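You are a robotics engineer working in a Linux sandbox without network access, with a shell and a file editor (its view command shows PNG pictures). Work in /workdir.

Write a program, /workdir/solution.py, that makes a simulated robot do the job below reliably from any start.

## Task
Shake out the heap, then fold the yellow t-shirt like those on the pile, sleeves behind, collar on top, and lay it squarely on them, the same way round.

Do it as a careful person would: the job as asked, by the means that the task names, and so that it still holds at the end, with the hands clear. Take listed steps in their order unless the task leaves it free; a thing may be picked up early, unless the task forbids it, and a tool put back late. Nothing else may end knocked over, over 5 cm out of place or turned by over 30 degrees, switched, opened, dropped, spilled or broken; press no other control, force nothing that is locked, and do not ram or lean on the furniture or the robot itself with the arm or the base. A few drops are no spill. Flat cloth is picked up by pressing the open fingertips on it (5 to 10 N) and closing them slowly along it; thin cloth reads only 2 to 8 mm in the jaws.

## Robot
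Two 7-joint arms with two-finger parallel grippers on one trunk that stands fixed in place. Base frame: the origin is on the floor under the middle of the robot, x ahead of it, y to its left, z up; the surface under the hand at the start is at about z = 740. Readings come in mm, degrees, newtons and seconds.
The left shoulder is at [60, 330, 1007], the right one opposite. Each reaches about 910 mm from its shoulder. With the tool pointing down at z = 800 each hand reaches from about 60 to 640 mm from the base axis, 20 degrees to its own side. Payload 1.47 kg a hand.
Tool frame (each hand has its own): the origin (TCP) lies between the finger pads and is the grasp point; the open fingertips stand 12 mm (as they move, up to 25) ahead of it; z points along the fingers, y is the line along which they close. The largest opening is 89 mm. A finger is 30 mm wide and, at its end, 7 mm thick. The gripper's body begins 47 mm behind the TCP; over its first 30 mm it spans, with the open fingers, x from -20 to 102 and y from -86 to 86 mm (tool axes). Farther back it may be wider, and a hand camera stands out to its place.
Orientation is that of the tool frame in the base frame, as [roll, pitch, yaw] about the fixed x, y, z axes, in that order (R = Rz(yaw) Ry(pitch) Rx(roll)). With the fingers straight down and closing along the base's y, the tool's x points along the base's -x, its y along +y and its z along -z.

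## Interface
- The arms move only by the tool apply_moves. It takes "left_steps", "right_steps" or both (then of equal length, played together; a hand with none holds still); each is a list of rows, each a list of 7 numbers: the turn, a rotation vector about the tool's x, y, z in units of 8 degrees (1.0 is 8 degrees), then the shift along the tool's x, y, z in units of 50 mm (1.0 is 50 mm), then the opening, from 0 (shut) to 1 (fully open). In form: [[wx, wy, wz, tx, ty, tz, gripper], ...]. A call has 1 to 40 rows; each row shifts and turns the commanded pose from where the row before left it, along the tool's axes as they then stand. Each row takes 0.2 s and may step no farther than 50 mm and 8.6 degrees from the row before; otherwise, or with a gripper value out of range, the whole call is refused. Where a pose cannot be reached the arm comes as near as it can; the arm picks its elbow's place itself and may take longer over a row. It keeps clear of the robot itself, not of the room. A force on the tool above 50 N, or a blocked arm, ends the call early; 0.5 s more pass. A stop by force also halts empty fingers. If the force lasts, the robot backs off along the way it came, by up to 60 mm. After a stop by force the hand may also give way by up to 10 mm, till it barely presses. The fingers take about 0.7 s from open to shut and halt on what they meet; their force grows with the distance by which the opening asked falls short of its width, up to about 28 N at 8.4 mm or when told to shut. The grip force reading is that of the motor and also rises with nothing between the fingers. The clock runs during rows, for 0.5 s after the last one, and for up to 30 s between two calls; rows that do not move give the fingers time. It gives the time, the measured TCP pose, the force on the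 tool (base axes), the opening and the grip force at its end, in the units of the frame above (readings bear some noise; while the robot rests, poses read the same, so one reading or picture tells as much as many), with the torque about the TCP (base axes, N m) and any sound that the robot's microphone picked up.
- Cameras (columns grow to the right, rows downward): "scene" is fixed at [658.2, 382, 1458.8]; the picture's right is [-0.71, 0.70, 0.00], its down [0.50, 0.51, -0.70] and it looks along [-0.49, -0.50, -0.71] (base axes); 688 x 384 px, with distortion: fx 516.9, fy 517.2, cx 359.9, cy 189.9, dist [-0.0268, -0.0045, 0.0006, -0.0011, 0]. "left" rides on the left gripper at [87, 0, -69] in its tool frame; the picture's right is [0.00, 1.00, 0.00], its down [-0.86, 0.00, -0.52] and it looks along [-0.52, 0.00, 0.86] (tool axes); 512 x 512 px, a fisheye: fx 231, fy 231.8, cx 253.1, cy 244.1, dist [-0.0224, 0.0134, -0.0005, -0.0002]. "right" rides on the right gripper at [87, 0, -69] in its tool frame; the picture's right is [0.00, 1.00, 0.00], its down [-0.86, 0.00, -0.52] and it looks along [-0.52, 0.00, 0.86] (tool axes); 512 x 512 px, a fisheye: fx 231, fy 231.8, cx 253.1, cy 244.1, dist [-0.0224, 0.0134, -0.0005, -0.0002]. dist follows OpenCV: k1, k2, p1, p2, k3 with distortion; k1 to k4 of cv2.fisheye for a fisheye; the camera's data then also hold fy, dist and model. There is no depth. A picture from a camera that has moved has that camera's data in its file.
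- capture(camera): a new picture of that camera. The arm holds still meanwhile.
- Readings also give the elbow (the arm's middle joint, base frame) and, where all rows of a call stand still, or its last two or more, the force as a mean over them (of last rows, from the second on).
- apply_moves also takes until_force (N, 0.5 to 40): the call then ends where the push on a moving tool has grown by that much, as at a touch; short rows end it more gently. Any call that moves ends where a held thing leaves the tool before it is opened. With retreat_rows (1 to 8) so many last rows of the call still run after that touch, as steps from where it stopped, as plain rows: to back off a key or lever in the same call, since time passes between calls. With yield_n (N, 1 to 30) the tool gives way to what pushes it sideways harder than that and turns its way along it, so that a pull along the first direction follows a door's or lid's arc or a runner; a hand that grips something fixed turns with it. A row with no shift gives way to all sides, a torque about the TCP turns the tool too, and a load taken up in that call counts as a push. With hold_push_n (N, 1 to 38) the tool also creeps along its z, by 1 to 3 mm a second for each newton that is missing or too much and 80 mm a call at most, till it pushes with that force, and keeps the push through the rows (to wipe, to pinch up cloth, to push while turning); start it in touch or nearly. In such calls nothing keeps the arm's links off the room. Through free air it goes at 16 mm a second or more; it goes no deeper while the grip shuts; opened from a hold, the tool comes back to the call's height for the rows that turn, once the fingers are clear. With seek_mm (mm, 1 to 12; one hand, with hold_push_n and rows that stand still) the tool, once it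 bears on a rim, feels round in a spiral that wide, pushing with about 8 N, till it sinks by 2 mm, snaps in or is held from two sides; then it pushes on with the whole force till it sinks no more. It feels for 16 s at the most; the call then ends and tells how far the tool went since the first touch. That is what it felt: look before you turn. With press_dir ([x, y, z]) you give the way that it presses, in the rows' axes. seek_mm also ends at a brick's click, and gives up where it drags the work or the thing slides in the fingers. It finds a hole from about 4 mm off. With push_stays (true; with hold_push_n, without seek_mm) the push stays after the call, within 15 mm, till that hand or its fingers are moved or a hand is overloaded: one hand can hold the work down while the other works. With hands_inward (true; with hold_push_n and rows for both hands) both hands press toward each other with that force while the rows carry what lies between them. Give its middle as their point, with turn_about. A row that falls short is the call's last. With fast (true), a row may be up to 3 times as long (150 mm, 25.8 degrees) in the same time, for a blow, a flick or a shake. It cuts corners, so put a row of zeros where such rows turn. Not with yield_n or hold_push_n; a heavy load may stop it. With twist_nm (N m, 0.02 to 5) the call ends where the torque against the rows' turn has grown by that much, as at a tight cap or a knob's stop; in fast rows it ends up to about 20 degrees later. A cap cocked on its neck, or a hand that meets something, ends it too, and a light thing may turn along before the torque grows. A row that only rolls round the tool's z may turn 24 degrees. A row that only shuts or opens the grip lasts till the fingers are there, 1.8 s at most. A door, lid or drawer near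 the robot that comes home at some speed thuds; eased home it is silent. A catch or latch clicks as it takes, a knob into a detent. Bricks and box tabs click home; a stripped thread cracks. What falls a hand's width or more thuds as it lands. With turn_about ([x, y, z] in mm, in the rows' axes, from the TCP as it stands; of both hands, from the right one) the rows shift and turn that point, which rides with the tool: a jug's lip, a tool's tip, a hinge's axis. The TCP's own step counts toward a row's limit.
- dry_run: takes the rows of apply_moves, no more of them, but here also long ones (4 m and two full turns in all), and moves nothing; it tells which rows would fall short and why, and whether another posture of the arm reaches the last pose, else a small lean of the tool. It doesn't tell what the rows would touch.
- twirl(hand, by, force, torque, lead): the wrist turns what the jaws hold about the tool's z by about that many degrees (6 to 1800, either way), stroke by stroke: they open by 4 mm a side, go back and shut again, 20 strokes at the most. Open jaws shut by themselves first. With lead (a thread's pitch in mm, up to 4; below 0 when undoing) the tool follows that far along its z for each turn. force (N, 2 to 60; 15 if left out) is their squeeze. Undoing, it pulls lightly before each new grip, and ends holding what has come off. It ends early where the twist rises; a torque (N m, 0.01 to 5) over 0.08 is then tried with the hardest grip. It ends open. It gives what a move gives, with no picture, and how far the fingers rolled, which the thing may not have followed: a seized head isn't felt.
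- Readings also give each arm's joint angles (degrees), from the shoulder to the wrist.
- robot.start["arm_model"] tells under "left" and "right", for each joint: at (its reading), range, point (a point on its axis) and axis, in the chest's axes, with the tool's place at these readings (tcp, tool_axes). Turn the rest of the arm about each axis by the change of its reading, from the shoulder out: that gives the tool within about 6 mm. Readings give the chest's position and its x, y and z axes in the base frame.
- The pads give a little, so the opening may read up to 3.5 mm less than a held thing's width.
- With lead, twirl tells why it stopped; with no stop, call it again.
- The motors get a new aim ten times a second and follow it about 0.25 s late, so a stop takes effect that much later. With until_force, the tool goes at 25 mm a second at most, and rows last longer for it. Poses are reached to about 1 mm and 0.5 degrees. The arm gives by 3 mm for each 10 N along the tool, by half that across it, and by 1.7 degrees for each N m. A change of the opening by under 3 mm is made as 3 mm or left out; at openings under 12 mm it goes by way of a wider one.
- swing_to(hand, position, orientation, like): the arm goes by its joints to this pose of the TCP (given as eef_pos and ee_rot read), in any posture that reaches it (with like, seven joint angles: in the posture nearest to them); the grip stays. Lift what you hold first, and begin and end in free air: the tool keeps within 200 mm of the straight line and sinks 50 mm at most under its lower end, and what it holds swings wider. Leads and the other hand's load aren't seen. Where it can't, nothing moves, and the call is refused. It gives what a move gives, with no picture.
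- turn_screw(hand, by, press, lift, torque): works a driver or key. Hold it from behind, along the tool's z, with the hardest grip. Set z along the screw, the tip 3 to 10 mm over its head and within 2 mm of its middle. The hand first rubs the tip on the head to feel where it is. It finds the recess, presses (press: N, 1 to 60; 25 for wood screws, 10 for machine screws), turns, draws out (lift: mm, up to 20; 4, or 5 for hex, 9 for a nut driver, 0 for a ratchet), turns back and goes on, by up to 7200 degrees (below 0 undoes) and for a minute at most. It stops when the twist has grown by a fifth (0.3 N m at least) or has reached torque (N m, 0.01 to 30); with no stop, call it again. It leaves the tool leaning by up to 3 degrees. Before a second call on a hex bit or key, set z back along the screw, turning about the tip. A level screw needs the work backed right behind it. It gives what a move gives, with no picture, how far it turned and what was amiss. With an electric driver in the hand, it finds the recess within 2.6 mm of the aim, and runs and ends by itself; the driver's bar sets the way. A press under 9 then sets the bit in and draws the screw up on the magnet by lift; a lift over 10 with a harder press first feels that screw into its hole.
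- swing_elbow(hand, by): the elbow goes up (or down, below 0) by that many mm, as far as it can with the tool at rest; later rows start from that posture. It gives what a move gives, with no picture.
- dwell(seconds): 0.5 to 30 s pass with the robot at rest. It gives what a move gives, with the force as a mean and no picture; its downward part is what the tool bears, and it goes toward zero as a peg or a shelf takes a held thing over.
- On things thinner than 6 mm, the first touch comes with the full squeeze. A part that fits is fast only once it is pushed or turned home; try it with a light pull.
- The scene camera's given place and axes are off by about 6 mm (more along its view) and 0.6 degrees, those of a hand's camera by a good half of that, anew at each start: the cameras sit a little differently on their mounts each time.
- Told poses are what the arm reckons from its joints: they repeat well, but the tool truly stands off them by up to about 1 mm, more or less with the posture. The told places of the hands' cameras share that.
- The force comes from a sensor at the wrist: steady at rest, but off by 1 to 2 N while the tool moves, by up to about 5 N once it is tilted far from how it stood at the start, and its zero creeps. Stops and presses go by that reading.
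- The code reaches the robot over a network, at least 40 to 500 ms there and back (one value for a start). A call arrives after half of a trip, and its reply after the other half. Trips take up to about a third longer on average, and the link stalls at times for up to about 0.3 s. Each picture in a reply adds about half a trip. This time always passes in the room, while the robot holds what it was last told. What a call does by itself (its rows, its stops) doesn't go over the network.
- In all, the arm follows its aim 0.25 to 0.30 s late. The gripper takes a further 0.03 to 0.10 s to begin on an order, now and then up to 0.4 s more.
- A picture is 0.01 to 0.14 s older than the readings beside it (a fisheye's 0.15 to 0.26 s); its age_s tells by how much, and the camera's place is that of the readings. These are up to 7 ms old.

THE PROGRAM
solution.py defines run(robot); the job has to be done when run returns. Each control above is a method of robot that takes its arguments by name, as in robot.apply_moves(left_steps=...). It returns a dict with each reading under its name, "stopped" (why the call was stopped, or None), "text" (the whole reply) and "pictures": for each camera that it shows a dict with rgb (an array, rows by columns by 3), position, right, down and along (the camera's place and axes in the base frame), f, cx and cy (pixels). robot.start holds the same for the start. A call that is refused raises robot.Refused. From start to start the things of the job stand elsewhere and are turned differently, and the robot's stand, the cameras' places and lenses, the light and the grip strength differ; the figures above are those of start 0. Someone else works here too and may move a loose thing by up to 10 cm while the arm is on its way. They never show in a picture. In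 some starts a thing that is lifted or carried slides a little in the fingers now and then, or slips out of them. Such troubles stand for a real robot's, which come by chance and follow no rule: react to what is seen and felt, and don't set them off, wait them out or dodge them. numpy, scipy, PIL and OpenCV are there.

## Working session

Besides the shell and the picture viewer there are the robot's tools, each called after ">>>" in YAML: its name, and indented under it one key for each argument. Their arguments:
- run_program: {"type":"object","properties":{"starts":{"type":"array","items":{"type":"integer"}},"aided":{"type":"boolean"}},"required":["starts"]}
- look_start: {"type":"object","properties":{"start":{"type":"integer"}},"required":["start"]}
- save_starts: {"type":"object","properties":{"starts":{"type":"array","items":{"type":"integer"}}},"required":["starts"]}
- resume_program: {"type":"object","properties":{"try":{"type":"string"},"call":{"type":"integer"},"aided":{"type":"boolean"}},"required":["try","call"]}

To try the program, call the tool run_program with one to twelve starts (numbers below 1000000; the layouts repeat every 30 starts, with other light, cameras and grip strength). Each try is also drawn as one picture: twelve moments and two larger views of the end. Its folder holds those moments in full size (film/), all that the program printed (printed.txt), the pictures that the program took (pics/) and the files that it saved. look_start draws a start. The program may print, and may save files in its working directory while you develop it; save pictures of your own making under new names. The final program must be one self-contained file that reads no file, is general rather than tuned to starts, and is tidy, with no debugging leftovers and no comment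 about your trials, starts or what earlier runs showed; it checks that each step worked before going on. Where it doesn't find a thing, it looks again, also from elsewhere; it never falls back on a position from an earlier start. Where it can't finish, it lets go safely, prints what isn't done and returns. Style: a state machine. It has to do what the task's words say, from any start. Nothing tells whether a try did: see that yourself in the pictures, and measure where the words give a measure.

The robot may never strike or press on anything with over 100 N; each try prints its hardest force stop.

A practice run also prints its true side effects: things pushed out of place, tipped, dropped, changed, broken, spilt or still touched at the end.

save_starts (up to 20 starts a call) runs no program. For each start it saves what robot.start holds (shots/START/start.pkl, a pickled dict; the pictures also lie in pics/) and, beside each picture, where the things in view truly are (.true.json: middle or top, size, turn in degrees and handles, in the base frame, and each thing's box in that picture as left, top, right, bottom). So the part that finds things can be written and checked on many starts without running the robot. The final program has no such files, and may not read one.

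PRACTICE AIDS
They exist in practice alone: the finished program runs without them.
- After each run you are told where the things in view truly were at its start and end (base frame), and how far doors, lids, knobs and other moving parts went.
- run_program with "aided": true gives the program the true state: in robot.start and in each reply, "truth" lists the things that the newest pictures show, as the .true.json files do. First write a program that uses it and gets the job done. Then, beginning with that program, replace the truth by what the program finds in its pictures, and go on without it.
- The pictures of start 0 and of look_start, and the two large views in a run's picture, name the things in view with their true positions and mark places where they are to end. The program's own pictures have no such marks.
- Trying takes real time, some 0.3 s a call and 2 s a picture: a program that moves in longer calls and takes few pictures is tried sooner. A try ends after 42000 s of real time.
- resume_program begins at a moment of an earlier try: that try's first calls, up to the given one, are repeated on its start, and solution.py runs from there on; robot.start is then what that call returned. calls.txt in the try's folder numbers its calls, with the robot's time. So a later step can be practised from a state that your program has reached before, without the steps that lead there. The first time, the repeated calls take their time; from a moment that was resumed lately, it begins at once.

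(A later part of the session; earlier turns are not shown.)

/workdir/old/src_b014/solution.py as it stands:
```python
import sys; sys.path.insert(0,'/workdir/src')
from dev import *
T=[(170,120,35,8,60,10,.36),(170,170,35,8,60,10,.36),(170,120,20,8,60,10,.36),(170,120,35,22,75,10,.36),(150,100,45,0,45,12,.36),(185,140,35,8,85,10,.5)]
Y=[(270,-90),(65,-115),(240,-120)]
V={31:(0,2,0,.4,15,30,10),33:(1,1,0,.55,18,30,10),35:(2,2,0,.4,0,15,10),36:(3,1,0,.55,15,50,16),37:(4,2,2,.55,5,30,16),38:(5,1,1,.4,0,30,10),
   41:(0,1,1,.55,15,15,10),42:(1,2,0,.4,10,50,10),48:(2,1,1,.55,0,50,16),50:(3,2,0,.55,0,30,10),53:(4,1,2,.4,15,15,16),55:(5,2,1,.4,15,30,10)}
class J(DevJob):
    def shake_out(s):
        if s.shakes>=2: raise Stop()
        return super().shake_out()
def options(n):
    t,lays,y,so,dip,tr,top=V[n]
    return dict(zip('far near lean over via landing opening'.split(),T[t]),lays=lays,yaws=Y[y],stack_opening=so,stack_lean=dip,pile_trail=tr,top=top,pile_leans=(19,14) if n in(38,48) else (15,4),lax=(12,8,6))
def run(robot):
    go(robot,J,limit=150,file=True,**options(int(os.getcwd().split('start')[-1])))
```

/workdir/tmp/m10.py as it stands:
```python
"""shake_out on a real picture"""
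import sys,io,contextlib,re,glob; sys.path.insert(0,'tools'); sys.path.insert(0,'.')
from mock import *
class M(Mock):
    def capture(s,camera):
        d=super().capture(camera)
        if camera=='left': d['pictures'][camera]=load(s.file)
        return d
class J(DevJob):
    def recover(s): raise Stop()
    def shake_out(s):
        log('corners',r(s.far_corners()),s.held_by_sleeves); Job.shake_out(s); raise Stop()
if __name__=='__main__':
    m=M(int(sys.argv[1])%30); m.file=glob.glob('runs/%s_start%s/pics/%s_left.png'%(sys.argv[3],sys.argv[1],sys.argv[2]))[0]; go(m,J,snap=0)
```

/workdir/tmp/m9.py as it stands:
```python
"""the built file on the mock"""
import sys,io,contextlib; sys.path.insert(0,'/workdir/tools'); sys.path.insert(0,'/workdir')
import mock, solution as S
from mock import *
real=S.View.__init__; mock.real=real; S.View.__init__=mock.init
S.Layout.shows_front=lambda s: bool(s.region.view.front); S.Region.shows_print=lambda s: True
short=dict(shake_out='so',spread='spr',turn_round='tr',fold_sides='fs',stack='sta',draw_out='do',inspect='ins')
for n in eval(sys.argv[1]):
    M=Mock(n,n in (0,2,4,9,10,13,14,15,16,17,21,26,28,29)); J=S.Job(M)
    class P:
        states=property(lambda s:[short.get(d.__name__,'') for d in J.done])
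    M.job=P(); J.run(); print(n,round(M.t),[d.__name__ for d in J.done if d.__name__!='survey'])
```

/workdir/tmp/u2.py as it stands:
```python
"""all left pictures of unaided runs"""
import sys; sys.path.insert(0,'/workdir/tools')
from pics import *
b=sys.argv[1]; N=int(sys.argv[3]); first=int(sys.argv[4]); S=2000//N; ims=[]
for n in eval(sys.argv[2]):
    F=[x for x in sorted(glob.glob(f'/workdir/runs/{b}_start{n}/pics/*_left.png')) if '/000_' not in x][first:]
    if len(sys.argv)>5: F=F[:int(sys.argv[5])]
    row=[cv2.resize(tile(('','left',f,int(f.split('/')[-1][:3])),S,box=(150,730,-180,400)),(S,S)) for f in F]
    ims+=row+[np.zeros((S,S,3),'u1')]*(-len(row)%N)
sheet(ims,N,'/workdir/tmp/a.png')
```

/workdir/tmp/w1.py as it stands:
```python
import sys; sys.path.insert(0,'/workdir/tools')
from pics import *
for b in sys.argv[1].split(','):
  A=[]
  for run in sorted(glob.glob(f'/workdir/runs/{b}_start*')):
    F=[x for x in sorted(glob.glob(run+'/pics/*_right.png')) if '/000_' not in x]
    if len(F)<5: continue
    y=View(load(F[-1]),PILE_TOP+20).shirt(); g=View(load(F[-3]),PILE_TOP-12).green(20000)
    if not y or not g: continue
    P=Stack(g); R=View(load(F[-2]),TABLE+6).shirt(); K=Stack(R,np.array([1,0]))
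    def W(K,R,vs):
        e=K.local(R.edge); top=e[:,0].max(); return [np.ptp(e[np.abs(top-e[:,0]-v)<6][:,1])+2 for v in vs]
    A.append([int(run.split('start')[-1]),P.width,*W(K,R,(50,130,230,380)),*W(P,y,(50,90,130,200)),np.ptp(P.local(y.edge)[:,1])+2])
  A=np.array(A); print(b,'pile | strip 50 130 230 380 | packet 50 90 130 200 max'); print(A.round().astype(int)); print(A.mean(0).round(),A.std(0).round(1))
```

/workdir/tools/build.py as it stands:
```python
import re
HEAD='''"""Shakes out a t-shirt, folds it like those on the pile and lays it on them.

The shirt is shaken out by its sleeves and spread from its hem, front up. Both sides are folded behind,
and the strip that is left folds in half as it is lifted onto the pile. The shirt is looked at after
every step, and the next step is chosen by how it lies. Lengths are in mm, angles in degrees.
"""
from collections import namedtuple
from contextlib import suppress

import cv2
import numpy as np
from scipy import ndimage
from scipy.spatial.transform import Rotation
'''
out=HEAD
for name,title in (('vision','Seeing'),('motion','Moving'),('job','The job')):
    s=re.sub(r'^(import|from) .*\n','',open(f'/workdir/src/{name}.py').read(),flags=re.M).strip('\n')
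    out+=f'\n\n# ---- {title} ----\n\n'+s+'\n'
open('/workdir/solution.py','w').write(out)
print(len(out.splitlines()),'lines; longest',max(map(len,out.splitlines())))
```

```bash
cd /workdir && python tmp/w1.py 018,019; python tmp/m9.py "(13,12,0,2,4,9)"; python tmp/m10.py 107 007 019 | tail -8; ls runs/019_start103/pics | head -40
```

```text
018 pile | strip 50 130 230 380 | packet 50 90 130 200 max
[[ 62 185 188 190 188 192 204 205 199 182 207]
 [ 64 184 192 192 194 194 199 202 200 190 204]
 [ 70 182 184 176 180 186 206 202 196 180 207]
 [ 77 183 186 180 182 184 199 198 189 178 201]
 [ 81 184 188 188 184 190 197 199 193 182 202]
 [ 84 181 182 186 181 180 215 214 203 183 218]
 [ 86 181 176 176 178 188 196 200 192 184 201]
 [ 87 176 174 170 176 182 191 191 183 173 193]]
[ 76. 182. 184. 182. 183. 187. 201. 201. 194. 182. 204.] [9.3 2.7 5.9 7.4 5.5 4.7 6.7 6.1 6.2 4.6 6.5]
019 pile | strip 50 130 230 380 | packet 50 90 130 200 max
[[100 184 185 180 183 189 202 200 189 178 203]
 [101 181 182 177 182 186 197 193 187 179 199]
 [102 183 184 188 190 191 204 205 198 189 208]
 [103 181 182 184 185 188 196 202 196 189 203]
 [104 183 186 180 182 186 192 193 187 177 195]
 [105 183 187 183 180 189 196 200 193 181 200]
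 [106 183 184 182 180 188 192 195 191 178 196]
 [107 180 174 170 172 182 192 188 180 168 193]
 [108 181 176 171 176 184 184 186 176 170 188]
 [109 181 182 178 179 182 197 195 191 176 198]
 [110 180 180 188 192 188 203 204 195 187 214]
 [111 183 178 177 179 191 193 196 186 179 196]]
[106. 182. 182. 180. 182. 187. 196. 196. 189. 179. 199.] [3.5 1.4 3.8 5.6 5.3 2.9 5.3 5.6 5.9 6.4 6.6]
The shirt lies folded on the pile.
13 147 ['start', 'shake_out', 'spread', 'turn_round', 'spread', 'true_up', 'fold_sides', 'stack', 'inspect']
The shirt lies folded on the pile.
12 129 ['start', 'shake_out', 'spread', 'spread', 'true_up', 'fold_sides', 'stack', 'inspect']
The shirt lies folded on the pile.
0 147 ['start', 'shake_out', 'spread', 'turn_round', 'spread', 'true_up', 'fold_sides', 'stack', 'inspect']
The shirt lies folded on the pile.
2 147 ['start', 'shake_out', 'spread', 'turn_round', 'spread', 'true_up', 'fold_sides', 'stack', 'inspect']
The shirt lies folded on the pile.
4 146 ['start', 'shake_out', 'spread', 'turn_round', 'spread', 'true_up', 'fold_sides', 'stack', 'inspect']
The shirt lies folded on the pile.
9 146 ['start', 'shake_out', 'spread', 'turn_round', 'spread', 'true_up', 'fold_sides', 'stack', 'inspect']
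8 ap8 t=10.4 l[341,119,767] F[0] g3.5|r[433,7,767] F[0] g3.5 e0 j[19,27,23] m[30,155]  
9 ap8 t=12.8 l[480,165,1160] F[0] g3.5|r[480,-15,1160] F[0] g3.5 e0 j[16,15,27] m[28,129]  
10 ap15 t=16.4 l[480,235,1160] F[0] g3.5|r[480,-85,1160] F[0] g3.5 e0 j[9,5,23] m[60,116]  
11 ap9 t=19.0 l[480,230,1160] F[0] g3.5|r[480,-80,1160] F[0] g3.5 e0 j[9,6,24] m[190,114]  
12 ap18 t=23.2 l[480,315,1160] F[0] g3.5|r[480,-165,1160] F[0] g3.5 e0 j[3,-3,18] m[190,102]  
13 ap24 t=28.8 l[284,274,824] F[0] g3.5|r[280,-125,825] F[0] g3.5 e0 j[16,-20,29] m[276,94]  
14 ap2 t=30.0 l[285,274,838] F[0] g19.6|r[280,-125,839] F[0] g19.6 e0 j[17,-23,29] m[275,89]  
beg so TIME
000_left.json
000_left.png
000_right.json
000_right.png
000_scene.json
000_scene.png
005_right.json
005_right.png
007_left.json
007_left.png
022_left.json
022_left.png
034_left.json
034_left.png
044_left.json
044_left.png
057_left.json
057_left.png
073_left.json
073_left.png
085_left.json
085_left.png
095_left.json
095_left.png
104_left.json
104_left.png
114_left.json
114_left.png
116_left.json
116_left.png
118_right.json
118_right.png
122_left.json
122_left.png
130_left.json
130_left.png
139_left.json
139_left.png
141_right.json
141_right.png
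```

```bash
cd /workdir && python tools/build.py && cp solution.py old/solution_v2.py && md5sum solution.py
```

```text
1047 lines; longest 124
4df7e572af210be3369b7e4dfd0cfc58  solution.py
```

>>> run_program:
  starts: [112,113,114,115,116,117,118,119,120,121,122,123]

```text
start 112: the program ran to its end; ended at 151 s after 66 calls; force stops 0; side effects: none; picture: runs/020_start112/film.png
truly, at the start (base frame, mm): yellow t-shirt middle [396.0, 76.0, 772.0], its own corners (two of the hem, then the upper outer ends) [[317.0, 72.0, 741.0], [389.0, 80.0, 741.0], [445.0, -22.0, 741.0], [341.0, 153.0, 741.0]], the middle of its top edge [480.0, 54.0, 745.0], 21% lying open; folded green t-shirt middle [385.0, -344.0, 771.0], turned -67.0 degrees; bamboo tray middle [373.0, 487.0, 751.0], turned -90.0 degrees; folded blue t-shirt middle [393.0, -337.0, 750.0], turned -70.0 degrees; stone caddy middle [624.0, 357.0, 751.0], turned -90.0 degrees
truly, at the end (base frame, mm): yellow t-shirt middle [374.0, -350.0, 797.0], its own corners (two of the hem, then the upper outer ends) [[437.0, -299.0, 799.0], [430.0, -360.0, 800.0], [422.0, -279.0, 810.0], [436.0, -342.0, 793.0]], the middle of its top edge [483.0, -310.0, 783.0], 28% lying open; folded green t-shirt middle [383.0, -345.0, 771.0], turned -67.0 degrees; folded blue t-shirt middle [390.0, -338.0, 750.0], turned -70.0 degrees; red towel middle [630.0, -296.0, 764.0], its own corners [[577.0, -316.0, 744.0], [630.0, -410.0, 743.0], [639.0, -285.0, 825.0], [677.0, -128.0, 741.0]], 20% lying open
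The shirt lies folded on the pile.

start 113: the program ran to its end; ended at 170 s after 66 calls; force stops 0; side effects: none; picture: runs/020_start113/film.png
truly, at the start (base frame, mm): yellow t-shirt middle [396.0, 76.0, 772.0], its own corners (two of the hem, then the upper outer ends) [[317.0, 72.0, 741.0], [389.0, 80.0, 741.0], [445.0, -22.0, 741.0], [341.0, 153.0, 741.0]], the middle of its top edge [480.0, 54.0, 745.0], 21% lying open; folded green t-shirt middle [384.0, -231.0, 771.0], turned -86.0 degrees; folded blue t-shirt middle [396.0, -224.0, 750.0], turned -88.0 degrees; bamboo tray middle [373.0, 487.0, 751.0], turned -90.0 degrees; stone caddy middle [625.0, 357.0, 751.0], turned -90.0 degrees; green soap bar middle [578.0, 497.0, 754.0], turned -82.0 degrees; wooden pot brush middle [663.0, 492.0, 774.0], turned -90.0 degrees; red towel middle [629.0, -296.0, 765.0], its own corners [[577.0, -316.0, 744.0], [630.0, -410.0, 743.0], [625.0, -278.0, 816.0], [676.0, -129.0, 741.0]], 20% lying open
truly, at the end (base frame, mm): yellow t-shirt middle [363.0, -229.0, 797.0], its own corners (two of the hem, then the upper outer ends) [[412.0, -203.0, 783.0], [436.0, -275.0, 786.0], [413.0, -216.0, 792.0], [416.0, -238.0, 789.0]], the middle of its top edge [482.0, -227.0, 783.0], 28% lying open; folded green t-shirt middle [382.0, -230.0, 771.0], turned -86.0 degrees; folded blue t-shirt middle [395.0, -224.0, 750.0], turned -88.0 degrees; red towel middle [629.0, -296.0, 765.0], its own corners [[577.0, -316.0, 744.0], [630.0, -410.0, 743.0], [625.0, -278.0, 816.0], [676.0, -129.0, 741.0]], 20% lying open
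truly, parts that move: brown starter box lid flap turns from 90 (shut) to 0 (open) degrees: 0 at the start, 0 to 0 on the way, 0 at the end
The shirt lies folded on the pile.

start 114: the program ran to its end; ended at 163 s after 65 calls; force stops 0; side effects: none; picture: runs/020_start114/film.png
truly, at the start (base frame, mm): yellow t-shirt middle [396.0, 76.0, 772.0], its own corners (two of the hem, then the upper outer ends) [[317.0, 72.0, 741.0], [389.0, 80.0, 741.0], [445.0, -22.0, 741.0], [341.0, 153.0, 741.0]], the middle of its top edge [480.0, 54.0, 745.0], 21% lying open; stone caddy middle [624.0, 357.0, 751.0], turned -90.0 degrees; green soap bar middle [578.0, 497.0, 754.0], turned -82.0 degrees; folded green t-shirt middle [398.0, -311.0, 771.0], turned -108.0 degrees; bamboo tray middle [373.0, 487.0, 751.0], turned -90.0 degrees; folded blue t-shirt middle [408.0, -309.0, 750.0], turned -110.0 degrees; wooden pot brush middle [663.0, 492.0, 774.0], turned -90.0 degrees; red towel middle [630.0, -296.0, 765.0], its own corners [[577.0, -316.0, 744.0], [630.0, -410.0, 743.0], [625.0, -278.0, 816.0], [676.0, -128.0, 741.0]], 20% lying open; sink stopper middle [583.0, 587.0, 757.0], turned -90.0 degrees; amber soap bottle middle [668.0, 577.0, 787.0], turned -90.0 degrees; steel pourer middle [728.0, 437.0, 761.0], turned -90.0 degrees; caddy leaflet middle [877.0, 437.0, 873.0], turned -90.0 degrees
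truly, at the end (base frame, mm): yellow t-shirt middle [383.0, -297.0, 797.0], its own corners (two of the hem, then the upper outer ends) [[466.0, -269.0, 794.0], [389.0, -357.0, 786.0], [460.0, -297.0, 799.0], [425.0, -350.0, 783.0]], the middle of its top edge [507.0, -315.0, 783.0], 30% lying open; folded green t-shirt middle [396.0, -310.0, 771.0], turned -107.0 degrees; folded blue t-shirt middle [405.0, -308.0, 750.0], turned -110.0 degrees; red towel middle [630.0, -296.0, 764.0], its own corners [[577.0, -316.0, 744.0], [630.0, -410.0, 743.0], [638.0, -286.0, 824.0], [677.0, -128.0, 741.0]], 20% lying open
The shirt lies folded on the pile.

start 115: the program ran to its end; ended at 550 s after 228 calls; force stops 0; side effects: none; picture: runs/020_start115/film.png
truly, at the start (base frame, mm): yellow t-shirt middle [396.0, 76.0, 772.0], its own corners (two of the hem, then the upper outer ends) [[317.0, 72.0, 741.0], [389.0, 80.0, 741.0], [445.0, -22.0, 741.0], [341.0, 153.0, 741.0]], the middle of its top edge [480.0, 54.0, 745.0], 21% lying open; bamboo tray middle [373.0, 487.0, 751.0], turned -90.0 degrees; stone caddy middle [624.0, 357.0, 751.0], turned -90.0 degrees; green soap bar middle [578.0, 497.0, 754.0], turned -82.0 degrees; wooden pot brush middle [663.0, 492.0, 774.0], turned -90.0 degrees; folded green t-shirt middle [393.0, -301.0, 771.0], turned -58.0 degrees; folded blue t-shirt middle [398.0, -295.0, 750.0], turned -61.0 degrees; sink stopper middle [583.0, 587.0, 757.0], turned -90.0 degrees; amber soap bottle middle [668.0, 577.0, 787.0], turned -90.0 degrees; steel pourer middle [728.0, 437.0, 761.0], turned -90.0 degrees
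truly, at the end (base frame, mm): yellow t-shirt middle [339.0, 109.0, 752.0], its own corners (two of the hem, then the upper outer ends) [[337.0, 218.0, 748.0], [286.0, 205.0, 790.0], [532.0, 225.0, 748.0], [262.0, -103.0, 771.0]], the middle of its top edge [449.0, -17.0, 746.0], 53% lying open; folded green t-shirt middle [393.0, -301.0, 771.0], turned -58.0 degrees; folded blue t-shirt middle [398.0, -295.0, 750.0], turned -61.0 degrees; red towel middle [630.0, -296.0, 765.0], its own corners [[577.0, -316.0, 744.0], [630.0, -410.0, 743.0], [625.0, -278.0, 816.0], [676.0, -128.0, 741.0]], 20% lying open
truly, parts that move: brown starter box lid flap turns from 90 (shut) to 0 (open) degrees: 0 at the start, 0 to 0 on the way, 0 at the end
fold_sides: a side does not lie folded behind
Not done: the shirt does not lie folded on the pile.

start 116: the program ran to its end; ended at 163 s after 75 calls; force stops 0; side effects: none; picture: runs/020_start116/film.png
truly, at the start (base frame, mm): yellow t-shirt middle [390.0, 58.0, 772.0], its own corners (two of the hem, then the upper outer ends) [[469.0, 62.0, 741.0], [397.0, 54.0, 741.0], [341.0, 156.0, 741.0], [445.0, -19.0, 741.0]], the middle of its top edge [306.0, 80.0, 745.0], 21% lying open; folded green t-shirt middle [364.0, -285.0, 771.0], turned -112.0 degrees; folded blue t-shirt middle [373.0, -281.0, 750.0], turned -115.0 degrees; red towel middle [629.0, -296.0, 765.0], its own corners [[577.0, -316.0, 744.0], [630.0, -410.0, 743.0], [625.0, -278.0, 816.0], [676.0, -129.0, 741.0]], 20% lying open
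truly, at the end (base frame, mm): yellow t-shirt middle [338.0, -281.0, 798.0], its own corners (two of the hem, then the upper outer ends) [[379.0, -241.0, 804.0], [329.0, -351.0, 806.0], [406.0, -280.0, 794.0], [366.0, -325.0, 783.0]], the middle of its top edge [460.0, -327.0, 783.0], 30% lying open; folded green t-shirt middle [363.0, -285.0, 771.0], turned -112.0 degrees; folded blue t-shirt middle [373.0, -281.0, 750.0], turned -115.0 degrees; red towel middle [629.0, -296.0, 765.0], its own corners [[577.0, -316.0, 744.0], [630.0, -410.0, 743.0], [625.0, -278.0, 816.0], [676.0, -129.0, 741.0]], 20% lying open
truly, parts that move: brown starter box lid flap turns from 90 (shut) to 0 (open) degrees: 0 at the start, 0 to 0 on the way, 0 at the end
The shirt lies folded on the pile.

start 117: the program ran to its end; ended at 146 s after 65 calls; force stops 0; side effects: none; picture: runs/020_start117/film.png
truly, at the start (base frame, mm): yellow t-shirt middle [396.0, 76.0, 772.0], its own corners (two of the hem, then the upper outer ends) [[317.0, 72.0, 741.0], [389.0, 80.0, 741.0], [445.0, -22.0, 741.0], [341.0, 153.0, 741.0]], the middle of its top edge [480.0, 54.0, 745.0], 21% lying open; folded green t-shirt middle [343.0, -223.0, 771.0], turned -101.0 degrees; folded blue t-shirt middle [353.0, -225.0, 750.0], turned -104.0 degrees; red towel middle [630.0, -296.0, 765.0], its own corners [[577.0, -316.0, 744.0], [630.0, -410.0, 743.0], [625.0, -278.0, 816.0], [676.0, -128.0, 741.0]], 20% lying open; stone caddy middle [624.0, 357.0, 751.0], turned -90.0 degrees; bamboo tray middle [373.0, 487.0, 751.0], turned -90.0 degrees; green soap bar middle [578.0, 497.0, 754.0], turned -82.0 degrees
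truly, at the end (base frame, mm): yellow t-shirt middle [327.0, -219.0, 796.0], its own corners (two of the hem, then the upper outer ends) [[408.0, -208.0, 783.0], [389.0, -313.0, 790.0], [382.0, -191.0, 805.0], [366.0, -252.0, 788.0]], the middle of its top edge [449.0, -234.0, 783.0], 29% lying open; folded green t-shirt middle [341.0, -222.0, 771.0], turned -101.0 degrees; folded blue t-shirt middle [351.0, -224.0, 750.0], turned -103.0 degrees; red towel middle [630.0, -296.0, 765.0], its own corners [[577.0, -316.0, 744.0], [630.0, -410.0, 743.0], [625.0, -278.0, 816.0], [676.0, -128.0, 741.0]], 20% lying open
truly, parts that move: brown starter box lid flap turns from 90 (shut) to 0 (open) degrees: 0 at the start, 0 to 0 on the way, 0 at the end
The shirt lies folded on the pile.

start 118: the program ran to its end; ended at 260 s after 111 calls; force stops 0; side effects: none; picture: runs/020_start118/film.png
truly, at the start (base frame, mm): yellow t-shirt middle [390.0, 58.0, 772.0], its own corners (two of the hem, then the upper outer ends) [[469.0, 62.0, 741.0], [397.0, 54.0, 741.0], [341.0, 156.0, 741.0], [445.0, -19.0, 741.0]], the middle of its top edge [306.0, 80.0, 745.0], 21% lying open; folded green t-shirt middle [409.0, -247.0, 771.0], turned -85.0 degrees; folded blue t-shirt middle [421.0, -240.0, 750.0], turned -88.0 degrees
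truly, at the end (base frame, mm): yellow t-shirt middle [388.0, -250.0, 798.0], its own corners (two of the hem, then the upper outer ends) [[438.0, -232.0, 783.0], [460.0, -271.0, 794.0], [445.0, -226.0, 790.0], [444.0, -272.0, 800.0]], the middle of its top edge [503.0, -232.0, 786.0], 27% lying open; folded green t-shirt middle [405.0, -248.0, 771.0], turned -85.0 degrees; folded blue t-shirt middle [417.0, -240.0, 750.0], turned -88.0 degrees; red towel middle [630.0, -296.0, 764.0], its own corners [[577.0, -316.0, 744.0], [630.0, -410.0, 743.0], [639.0, -285.0, 825.0], [676.0, -129.0, 741.0]], 20% lying open
truly, parts that move: brown starter box lid flap turns from 90 (shut) to 0 (open) degrees: 0 at the start, 0 to 0 on the way, 0 at the end
The shirt lies folded on the pile.

start 119: the program ran to its end; ended at 166 s after 75 calls; force stops 0; side effects: none; picture: runs/020_start119/film.png
truly, at the start (base frame, mm): yellow t-shirt middle [390.0, 58.0, 772.0], its own corners (two of the hem, then the upper outer ends) [[469.0, 63.0, 741.0], [397.0, 54.0, 741.0], [341.0, 156.0, 741.0], [445.0, -19.0, 741.0]], the middle of its top edge [306.0, 80.0, 745.0], 21% lying open; folded green t-shirt middle [404.0, -318.0, 771.0], turned -73.0 degrees; folded blue t-shirt middle [413.0, -307.0, 750.0], turned -75.0 degrees; red towel middle [630.0, -296.0, 765.0], its own corners [[577.0, -316.0, 744.0], [630.0, -410.0, 743.0], [625.0, -278.0, 816.0], [676.0, -128.0, 741.0]], 20% lying open; bamboo tray middle [373.0, 487.0, 751.0], turned -90.0 degrees; stone caddy middle [624.0, 357.0, 751.0], turned -90.0 degrees; green soap bar middle [578.0, 497.0, 754.0], turned -82.0 degrees; wooden pot brush middle [663.0, 492.0, 774.0],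 turned -90.0 degrees; sink stopper middle [583.0, 587.0, 757.0], turned -90.0 degrees; steel pourer middle [728.0, 437.0, 761.0], turned -90.0 degrees
truly, at the end (base frame, mm): yellow t-shirt middle [389.0, -323.0, 796.0], its own corners (two of the hem, then the upper outer ends) [[435.0, -281.0, 783.0], [463.0, -365.0, 793.0], [431.0, -251.0, 802.0], [454.0, -329.0, 787.0]], the middle of its top edge [507.0, -291.0, 783.0], 29% lying open; folded green t-shirt middle [398.0, -319.0, 771.0], turned -73.0 degrees; folded blue t-shirt middle [407.0, -308.0, 750.0], turned -76.0 degrees; red towel middle [630.0, -296.0, 764.0], its own corners [[577.0, -316.0, 744.0], [630.0, -410.0, 743.0], [639.0, -285.0, 825.0], [677.0, -128.0, 741.0]], 20% lying open
The shirt lies folded on the pile.

start 120: the program ran to its end; ended at 186 s after 75 calls; force stops 0; side effects: none; picture: runs/020_start120/film.png
truly, at the start (base frame, mm): yellow t-shirt middle [390.0, 58.0, 772.0], its own corners (two of the hem, then the upper outer ends) [[469.0, 62.0, 741.0], [397.0, 54.0, 741.0], [341.0, 156.0, 741.0], [445.0, -19.0, 741.0]], the middle of its top edge [306.0, 80.0, 745.0], 21% lying open; stone caddy middle [625.0, 357.0, 751.0], turned -90.0 degrees; wooden pot brush middle [663.0, 492.0, 774.0], turned -90.0 degrees; green soap bar middle [578.0, 497.0, 754.0], turned -82.0 degrees; steel pourer middle [728.0, 437.0, 761.0], turned -90.0 degrees; folded green t-shirt middle [387.0, -350.0, 771.0], turned -78.0 degrees; folded blue t-shirt middle [398.0, -338.0, 750.0], turned -81.0 degrees; amber soap bottle middle [668.0, 577.0, 787.0], turned -90.0 degrees; red towel middle [629.0, -296.0, 765.0], its own corners [[577.0, -316.0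, 744.0], [630.0, -410.0, 743.0], [625.0, -278.0, 816.0], [676.0, -129.0, 741.0]], 20% lying open; caddy leaflet middle [877.0, 437.0, 873.0], turned -90.0 degrees; sink stopper middle [583.0, 587.0, 757.0], turned -90.0 degrees; bamboo tray middle [373.0, 487.0, 751.0], turned -90.0 degrees
truly, at the end (base frame, mm): yellow t-shirt middle [367.0, -349.0, 797.0], its own corners (two of the hem, then the upper outer ends) [[425.0, -301.0, 783.0], [419.0, -385.0, 795.0], [442.0, -345.0, 791.0], [415.0, -357.0, 787.0]], the middle of its top edge [493.0, -325.0, 783.0], 31% lying open; folded green t-shirt middle [385.0, -350.0, 771.0], turned -78.0 degrees; folded blue t-shirt middle [395.0, -338.0, 750.0], turned -80.0 degrees; red towel middle [630.0, -296.0, 764.0], its own corners [[577.0, -316.0, 744.0], [630.0, -410.0, 743.0], [639.0, -285.0, 825.0], [676.0, -129.0, 741.0]], 20% lying open
The shirt lies folded on the pile.

start 121: the program ran to its end; ended at 173 s after 65 calls; force stops 0; side effects: none; picture: runs/020_start121/film.png
truly, at the start (base frame, mm): yellow t-shirt middle [396.0, 76.0, 772.0], its own corners (two of the hem, then the upper outer ends) [[317.0, 72.0, 741.0], [389.0, 80.0, 741.0], [445.0, -22.0, 741.0], [341.0, 153.0, 741.0]], the middle of its top edge [480.0, 54.0, 745.0], 21% lying open; folded green t-shirt middle [393.0, -307.0, 771.0], turned -96.0 degrees; bamboo tray middle [373.0, 487.0, 751.0], turned -90.0 degrees; folded blue t-shirt middle [403.0, -310.0, 750.0], turned -99.0 degrees; stone caddy middle [625.0, 357.0, 751.0], turned -90.0 degrees; green soap bar middle [578.0, 497.0, 754.0], turned -82.0 degrees
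truly, at the end (base frame, mm): yellow t-shirt middle [376.0, -305.0, 796.0], its own corners (two of the hem, then the upper outer ends) [[432.0, -266.0, 797.0], [420.0, -342.0, 789.0], [442.0, -284.0, 799.0], [449.0, -314.0, 784.0]], the middle of its top edge [499.0, -335.0, 783.0], 30% lying open; folded green t-shirt middle [390.0, -307.0, 771.0], turned -96.0 degrees; folded blue t-shirt middle [400.0, -310.0, 750.0], turned -99.0 degrees; red towel middle [630.0, -296.0, 764.0], its own corners [[577.0, -316.0, 744.0], [630.0, -410.0, 743.0], [639.0, -285.0, 825.0], [676.0, -129.0, 741.0]], 20% lying open
The shirt lies folded on the pile.

start 122: the program ran to its end; ended at 188 s after 75 calls; force stops 0; side effects: none; picture: runs/020_start122/film.png
truly, at the start (base frame, mm): yellow t-shirt middle [390.0, 58.0, 772.0], its own corners (two of the hem, then the upper outer ends) [[469.0, 63.0, 741.0], [397.0, 54.0, 741.0], [341.0, 156.0, 741.0], [445.0, -19.0, 741.0]], the middle of its top edge [306.0, 80.0, 745.0], 21% lying open; red towel middle [630.0, -296.0, 765.0], its own corners [[577.0, -316.0, 744.0], [630.0, -410.0, 743.0], [625.0, -278.0, 816.0], [676.0, -128.0, 741.0]], 20% lying open; folded green t-shirt middle [371.0, -393.0, 771.0], turned -84.0 degrees; folded blue t-shirt middle [383.0, -384.0, 750.0], turned -87.0 degrees; stone caddy middle [624.0, 357.0, 751.0], turned -90.0 degrees; bamboo tray middle [373.0, 487.0, 751.0], turned -90.0 degrees
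truly, at the end (base frame, mm): yellow t-shirt middle [353.0, -394.0, 797.0], its own corners (two of the hem, then the upper outer ends) [[413.0, -375.0, 783.0], [408.0, -435.0, 792.0], [403.0, -346.0, 801.0], [407.0, -427.0, 788.0]], the middle of its top edge [475.0, -386.0, 783.0], 29% lying open; folded green t-shirt middle [367.0, -393.0, 771.0], turned -84.0 degrees; folded blue t-shirt middle [379.0, -385.0, 750.0], turned -87.0 degrees; red towel middle [630.0, -296.0, 764.0], its own corners [[577.0, -316.0, 744.0], [630.0, -410.0, 743.0], [639.0, -284.0, 825.0], [677.0, -128.0, 741.0]], 20% lying open
The shirt lies folded on the pile.

start 123: the program ran to its end; ended at 163 s after 66 calls; force stops 0; side effects: none; picture: runs/020_start123/film.png
truly, at the start (base frame, mm): yellow t-shirt middle [396.0, 76.0, 772.0], its own corners (two of the hem, then the upper outer ends) [[317.0, 72.0, 741.0], [389.0, 80.0, 741.0], [445.0, -22.0, 741.0], [341.0, 153.0, 741.0]], the middle of its top edge [480.0, 54.0, 745.0], 21% lying open; folded green t-shirt middle [401.0, -233.0, 771.0], turned -99.0 degrees; folded blue t-shirt middle [411.0, -236.0, 750.0], turned -102.0 degrees; bamboo tray middle [373.0, 487.0, 751.0], turned -90.0 degrees; stone caddy middle [625.0, 357.0, 751.0], turned -90.0 degrees; green soap bar middle [578.0, 497.0, 754.0], turned -82.0 degrees
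truly, at the end (base frame, mm): yellow t-shirt middle [382.0, -229.0, 796.0], its own corners (two of the hem, then the upper outer ends) [[449.0, -231.0, 790.0], [408.0, -281.0, 798.0], [460.0, -221.0, 799.0], [421.0, -249.0, 792.0]], the middle of its top edge [501.0, -248.0, 783.0], 30% lying open; folded green t-shirt middle [399.0, -233.0, 771.0], turned -100.0 degrees; folded blue t-shirt middle [409.0, -236.0, 750.0], turned -102.0 degrees; red towel middle [630.0, -296.0, 764.0], its own corners [[577.0, -316.0, 744.0], [630.0, -410.0, 743.0], [638.0, -286.0, 825.0], [676.0, -129.0, 741.0]], 20% lying open
truly, parts that move: brown starter box lid flap turns from 90 (shut) to 0 (open) degrees: 0 at the start, 0 to 0 on the way, 0 at the end
The shirt lies folded on the pile.
```

```bash
cd /workdir && md5sum solution.py && cat > tmp/truth020.txt <<'E'
112 383 -345 -67 483 -310
113 382 -230 -86 482 -227
114 396 -310 -107 507 -315
116 363 -285 -112 460 -327
117 341 -222 -101 449 -234
118 405 -248 -85 503 -232
119 398 -319 -73 507 -291
120 385 -350 -78 493 -325
121 390 -307 -96 499 -335
122 367 -393 -84 475 -386
123 399 -233 -100 501 -248
E
python tmp/u1.py 020 tmp/truth020.txt; python tmp/u2.py 020 "(115,118)" 7 0; cat runs/020_start115/printed.txt; head -5 runs/020_start115/calls.txt
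```

```text
4df7e572af210be3369b7e4dfd0cfc58  solution.py
112 strip 172 | along -107..117 side -99..87 size [226. 186.] beyond [-7  5  3 -7] fill 0.86 turn 1 neck [106.  -7.]
113 strip 179 | along -116..116 side -83..101 size [233. 184.] beyond [  2 -11   2   7] fill 0.89 turn 3 neck [100.  -4.]
114 strip 188 | along -125..122 side -94..101 size [247. 196.] beyond [11  0  8  7] fill 0.86 turn 4 neck [108.  28.]
116 strip 184 | along -133..115 side -104..87 size [249. 192.] beyond [19 10  1 -7] fill 0.87 turn -4 neck [106.  -3.]
117 strip 184 | along -125..127 side -95..88 size [253. 184.] beyond [11  1 13 -6] fill 0.85 turn 1 neck [108.   9.]
118 strip 181 | along -114..119 side -93..85 size [234. 180.] beyond [ 0 -1  5 -9] fill 0.89 turn 0 neck [99.  7.]
119 strip 174 | along -105..121 side -96..84 size [227. 181.] beyond [ -9   2   7 -10] fill 0.87 turn 1 neck [112.  -5.]
120 strip 188 | along -120..119 side -94..100 size [239. 195.] beyond [6 0 5 6] fill 0.91 turn 3 neck [111.   2.]
121 strip 183 | along -117..121 side -97..103 size [239. 200.] beyond [3 3 7 9] fill 0.86 turn 3 neck [111. -16.]
122 strip 185 | along -112..122 side -92..91 size [235. 184.] beyond [-2 -2  8 -3] fill 0.90 turn 0 neck [108.  -4.]
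123 strip 189 | along -117..120 side -94..99 size [238. 194.] beyond [3 0 6 5] fill 0.90 turn 1 neck [103.   3.]
fold_sides: a side does not lie folded behind
Not done: the shirt does not lie folded on the pile.
1 3.9 s swing_to
2 7.4 s swing_to
3 8.9 s apply_moves
4 9.0 s capture
5 10.1 s apply_moves
```

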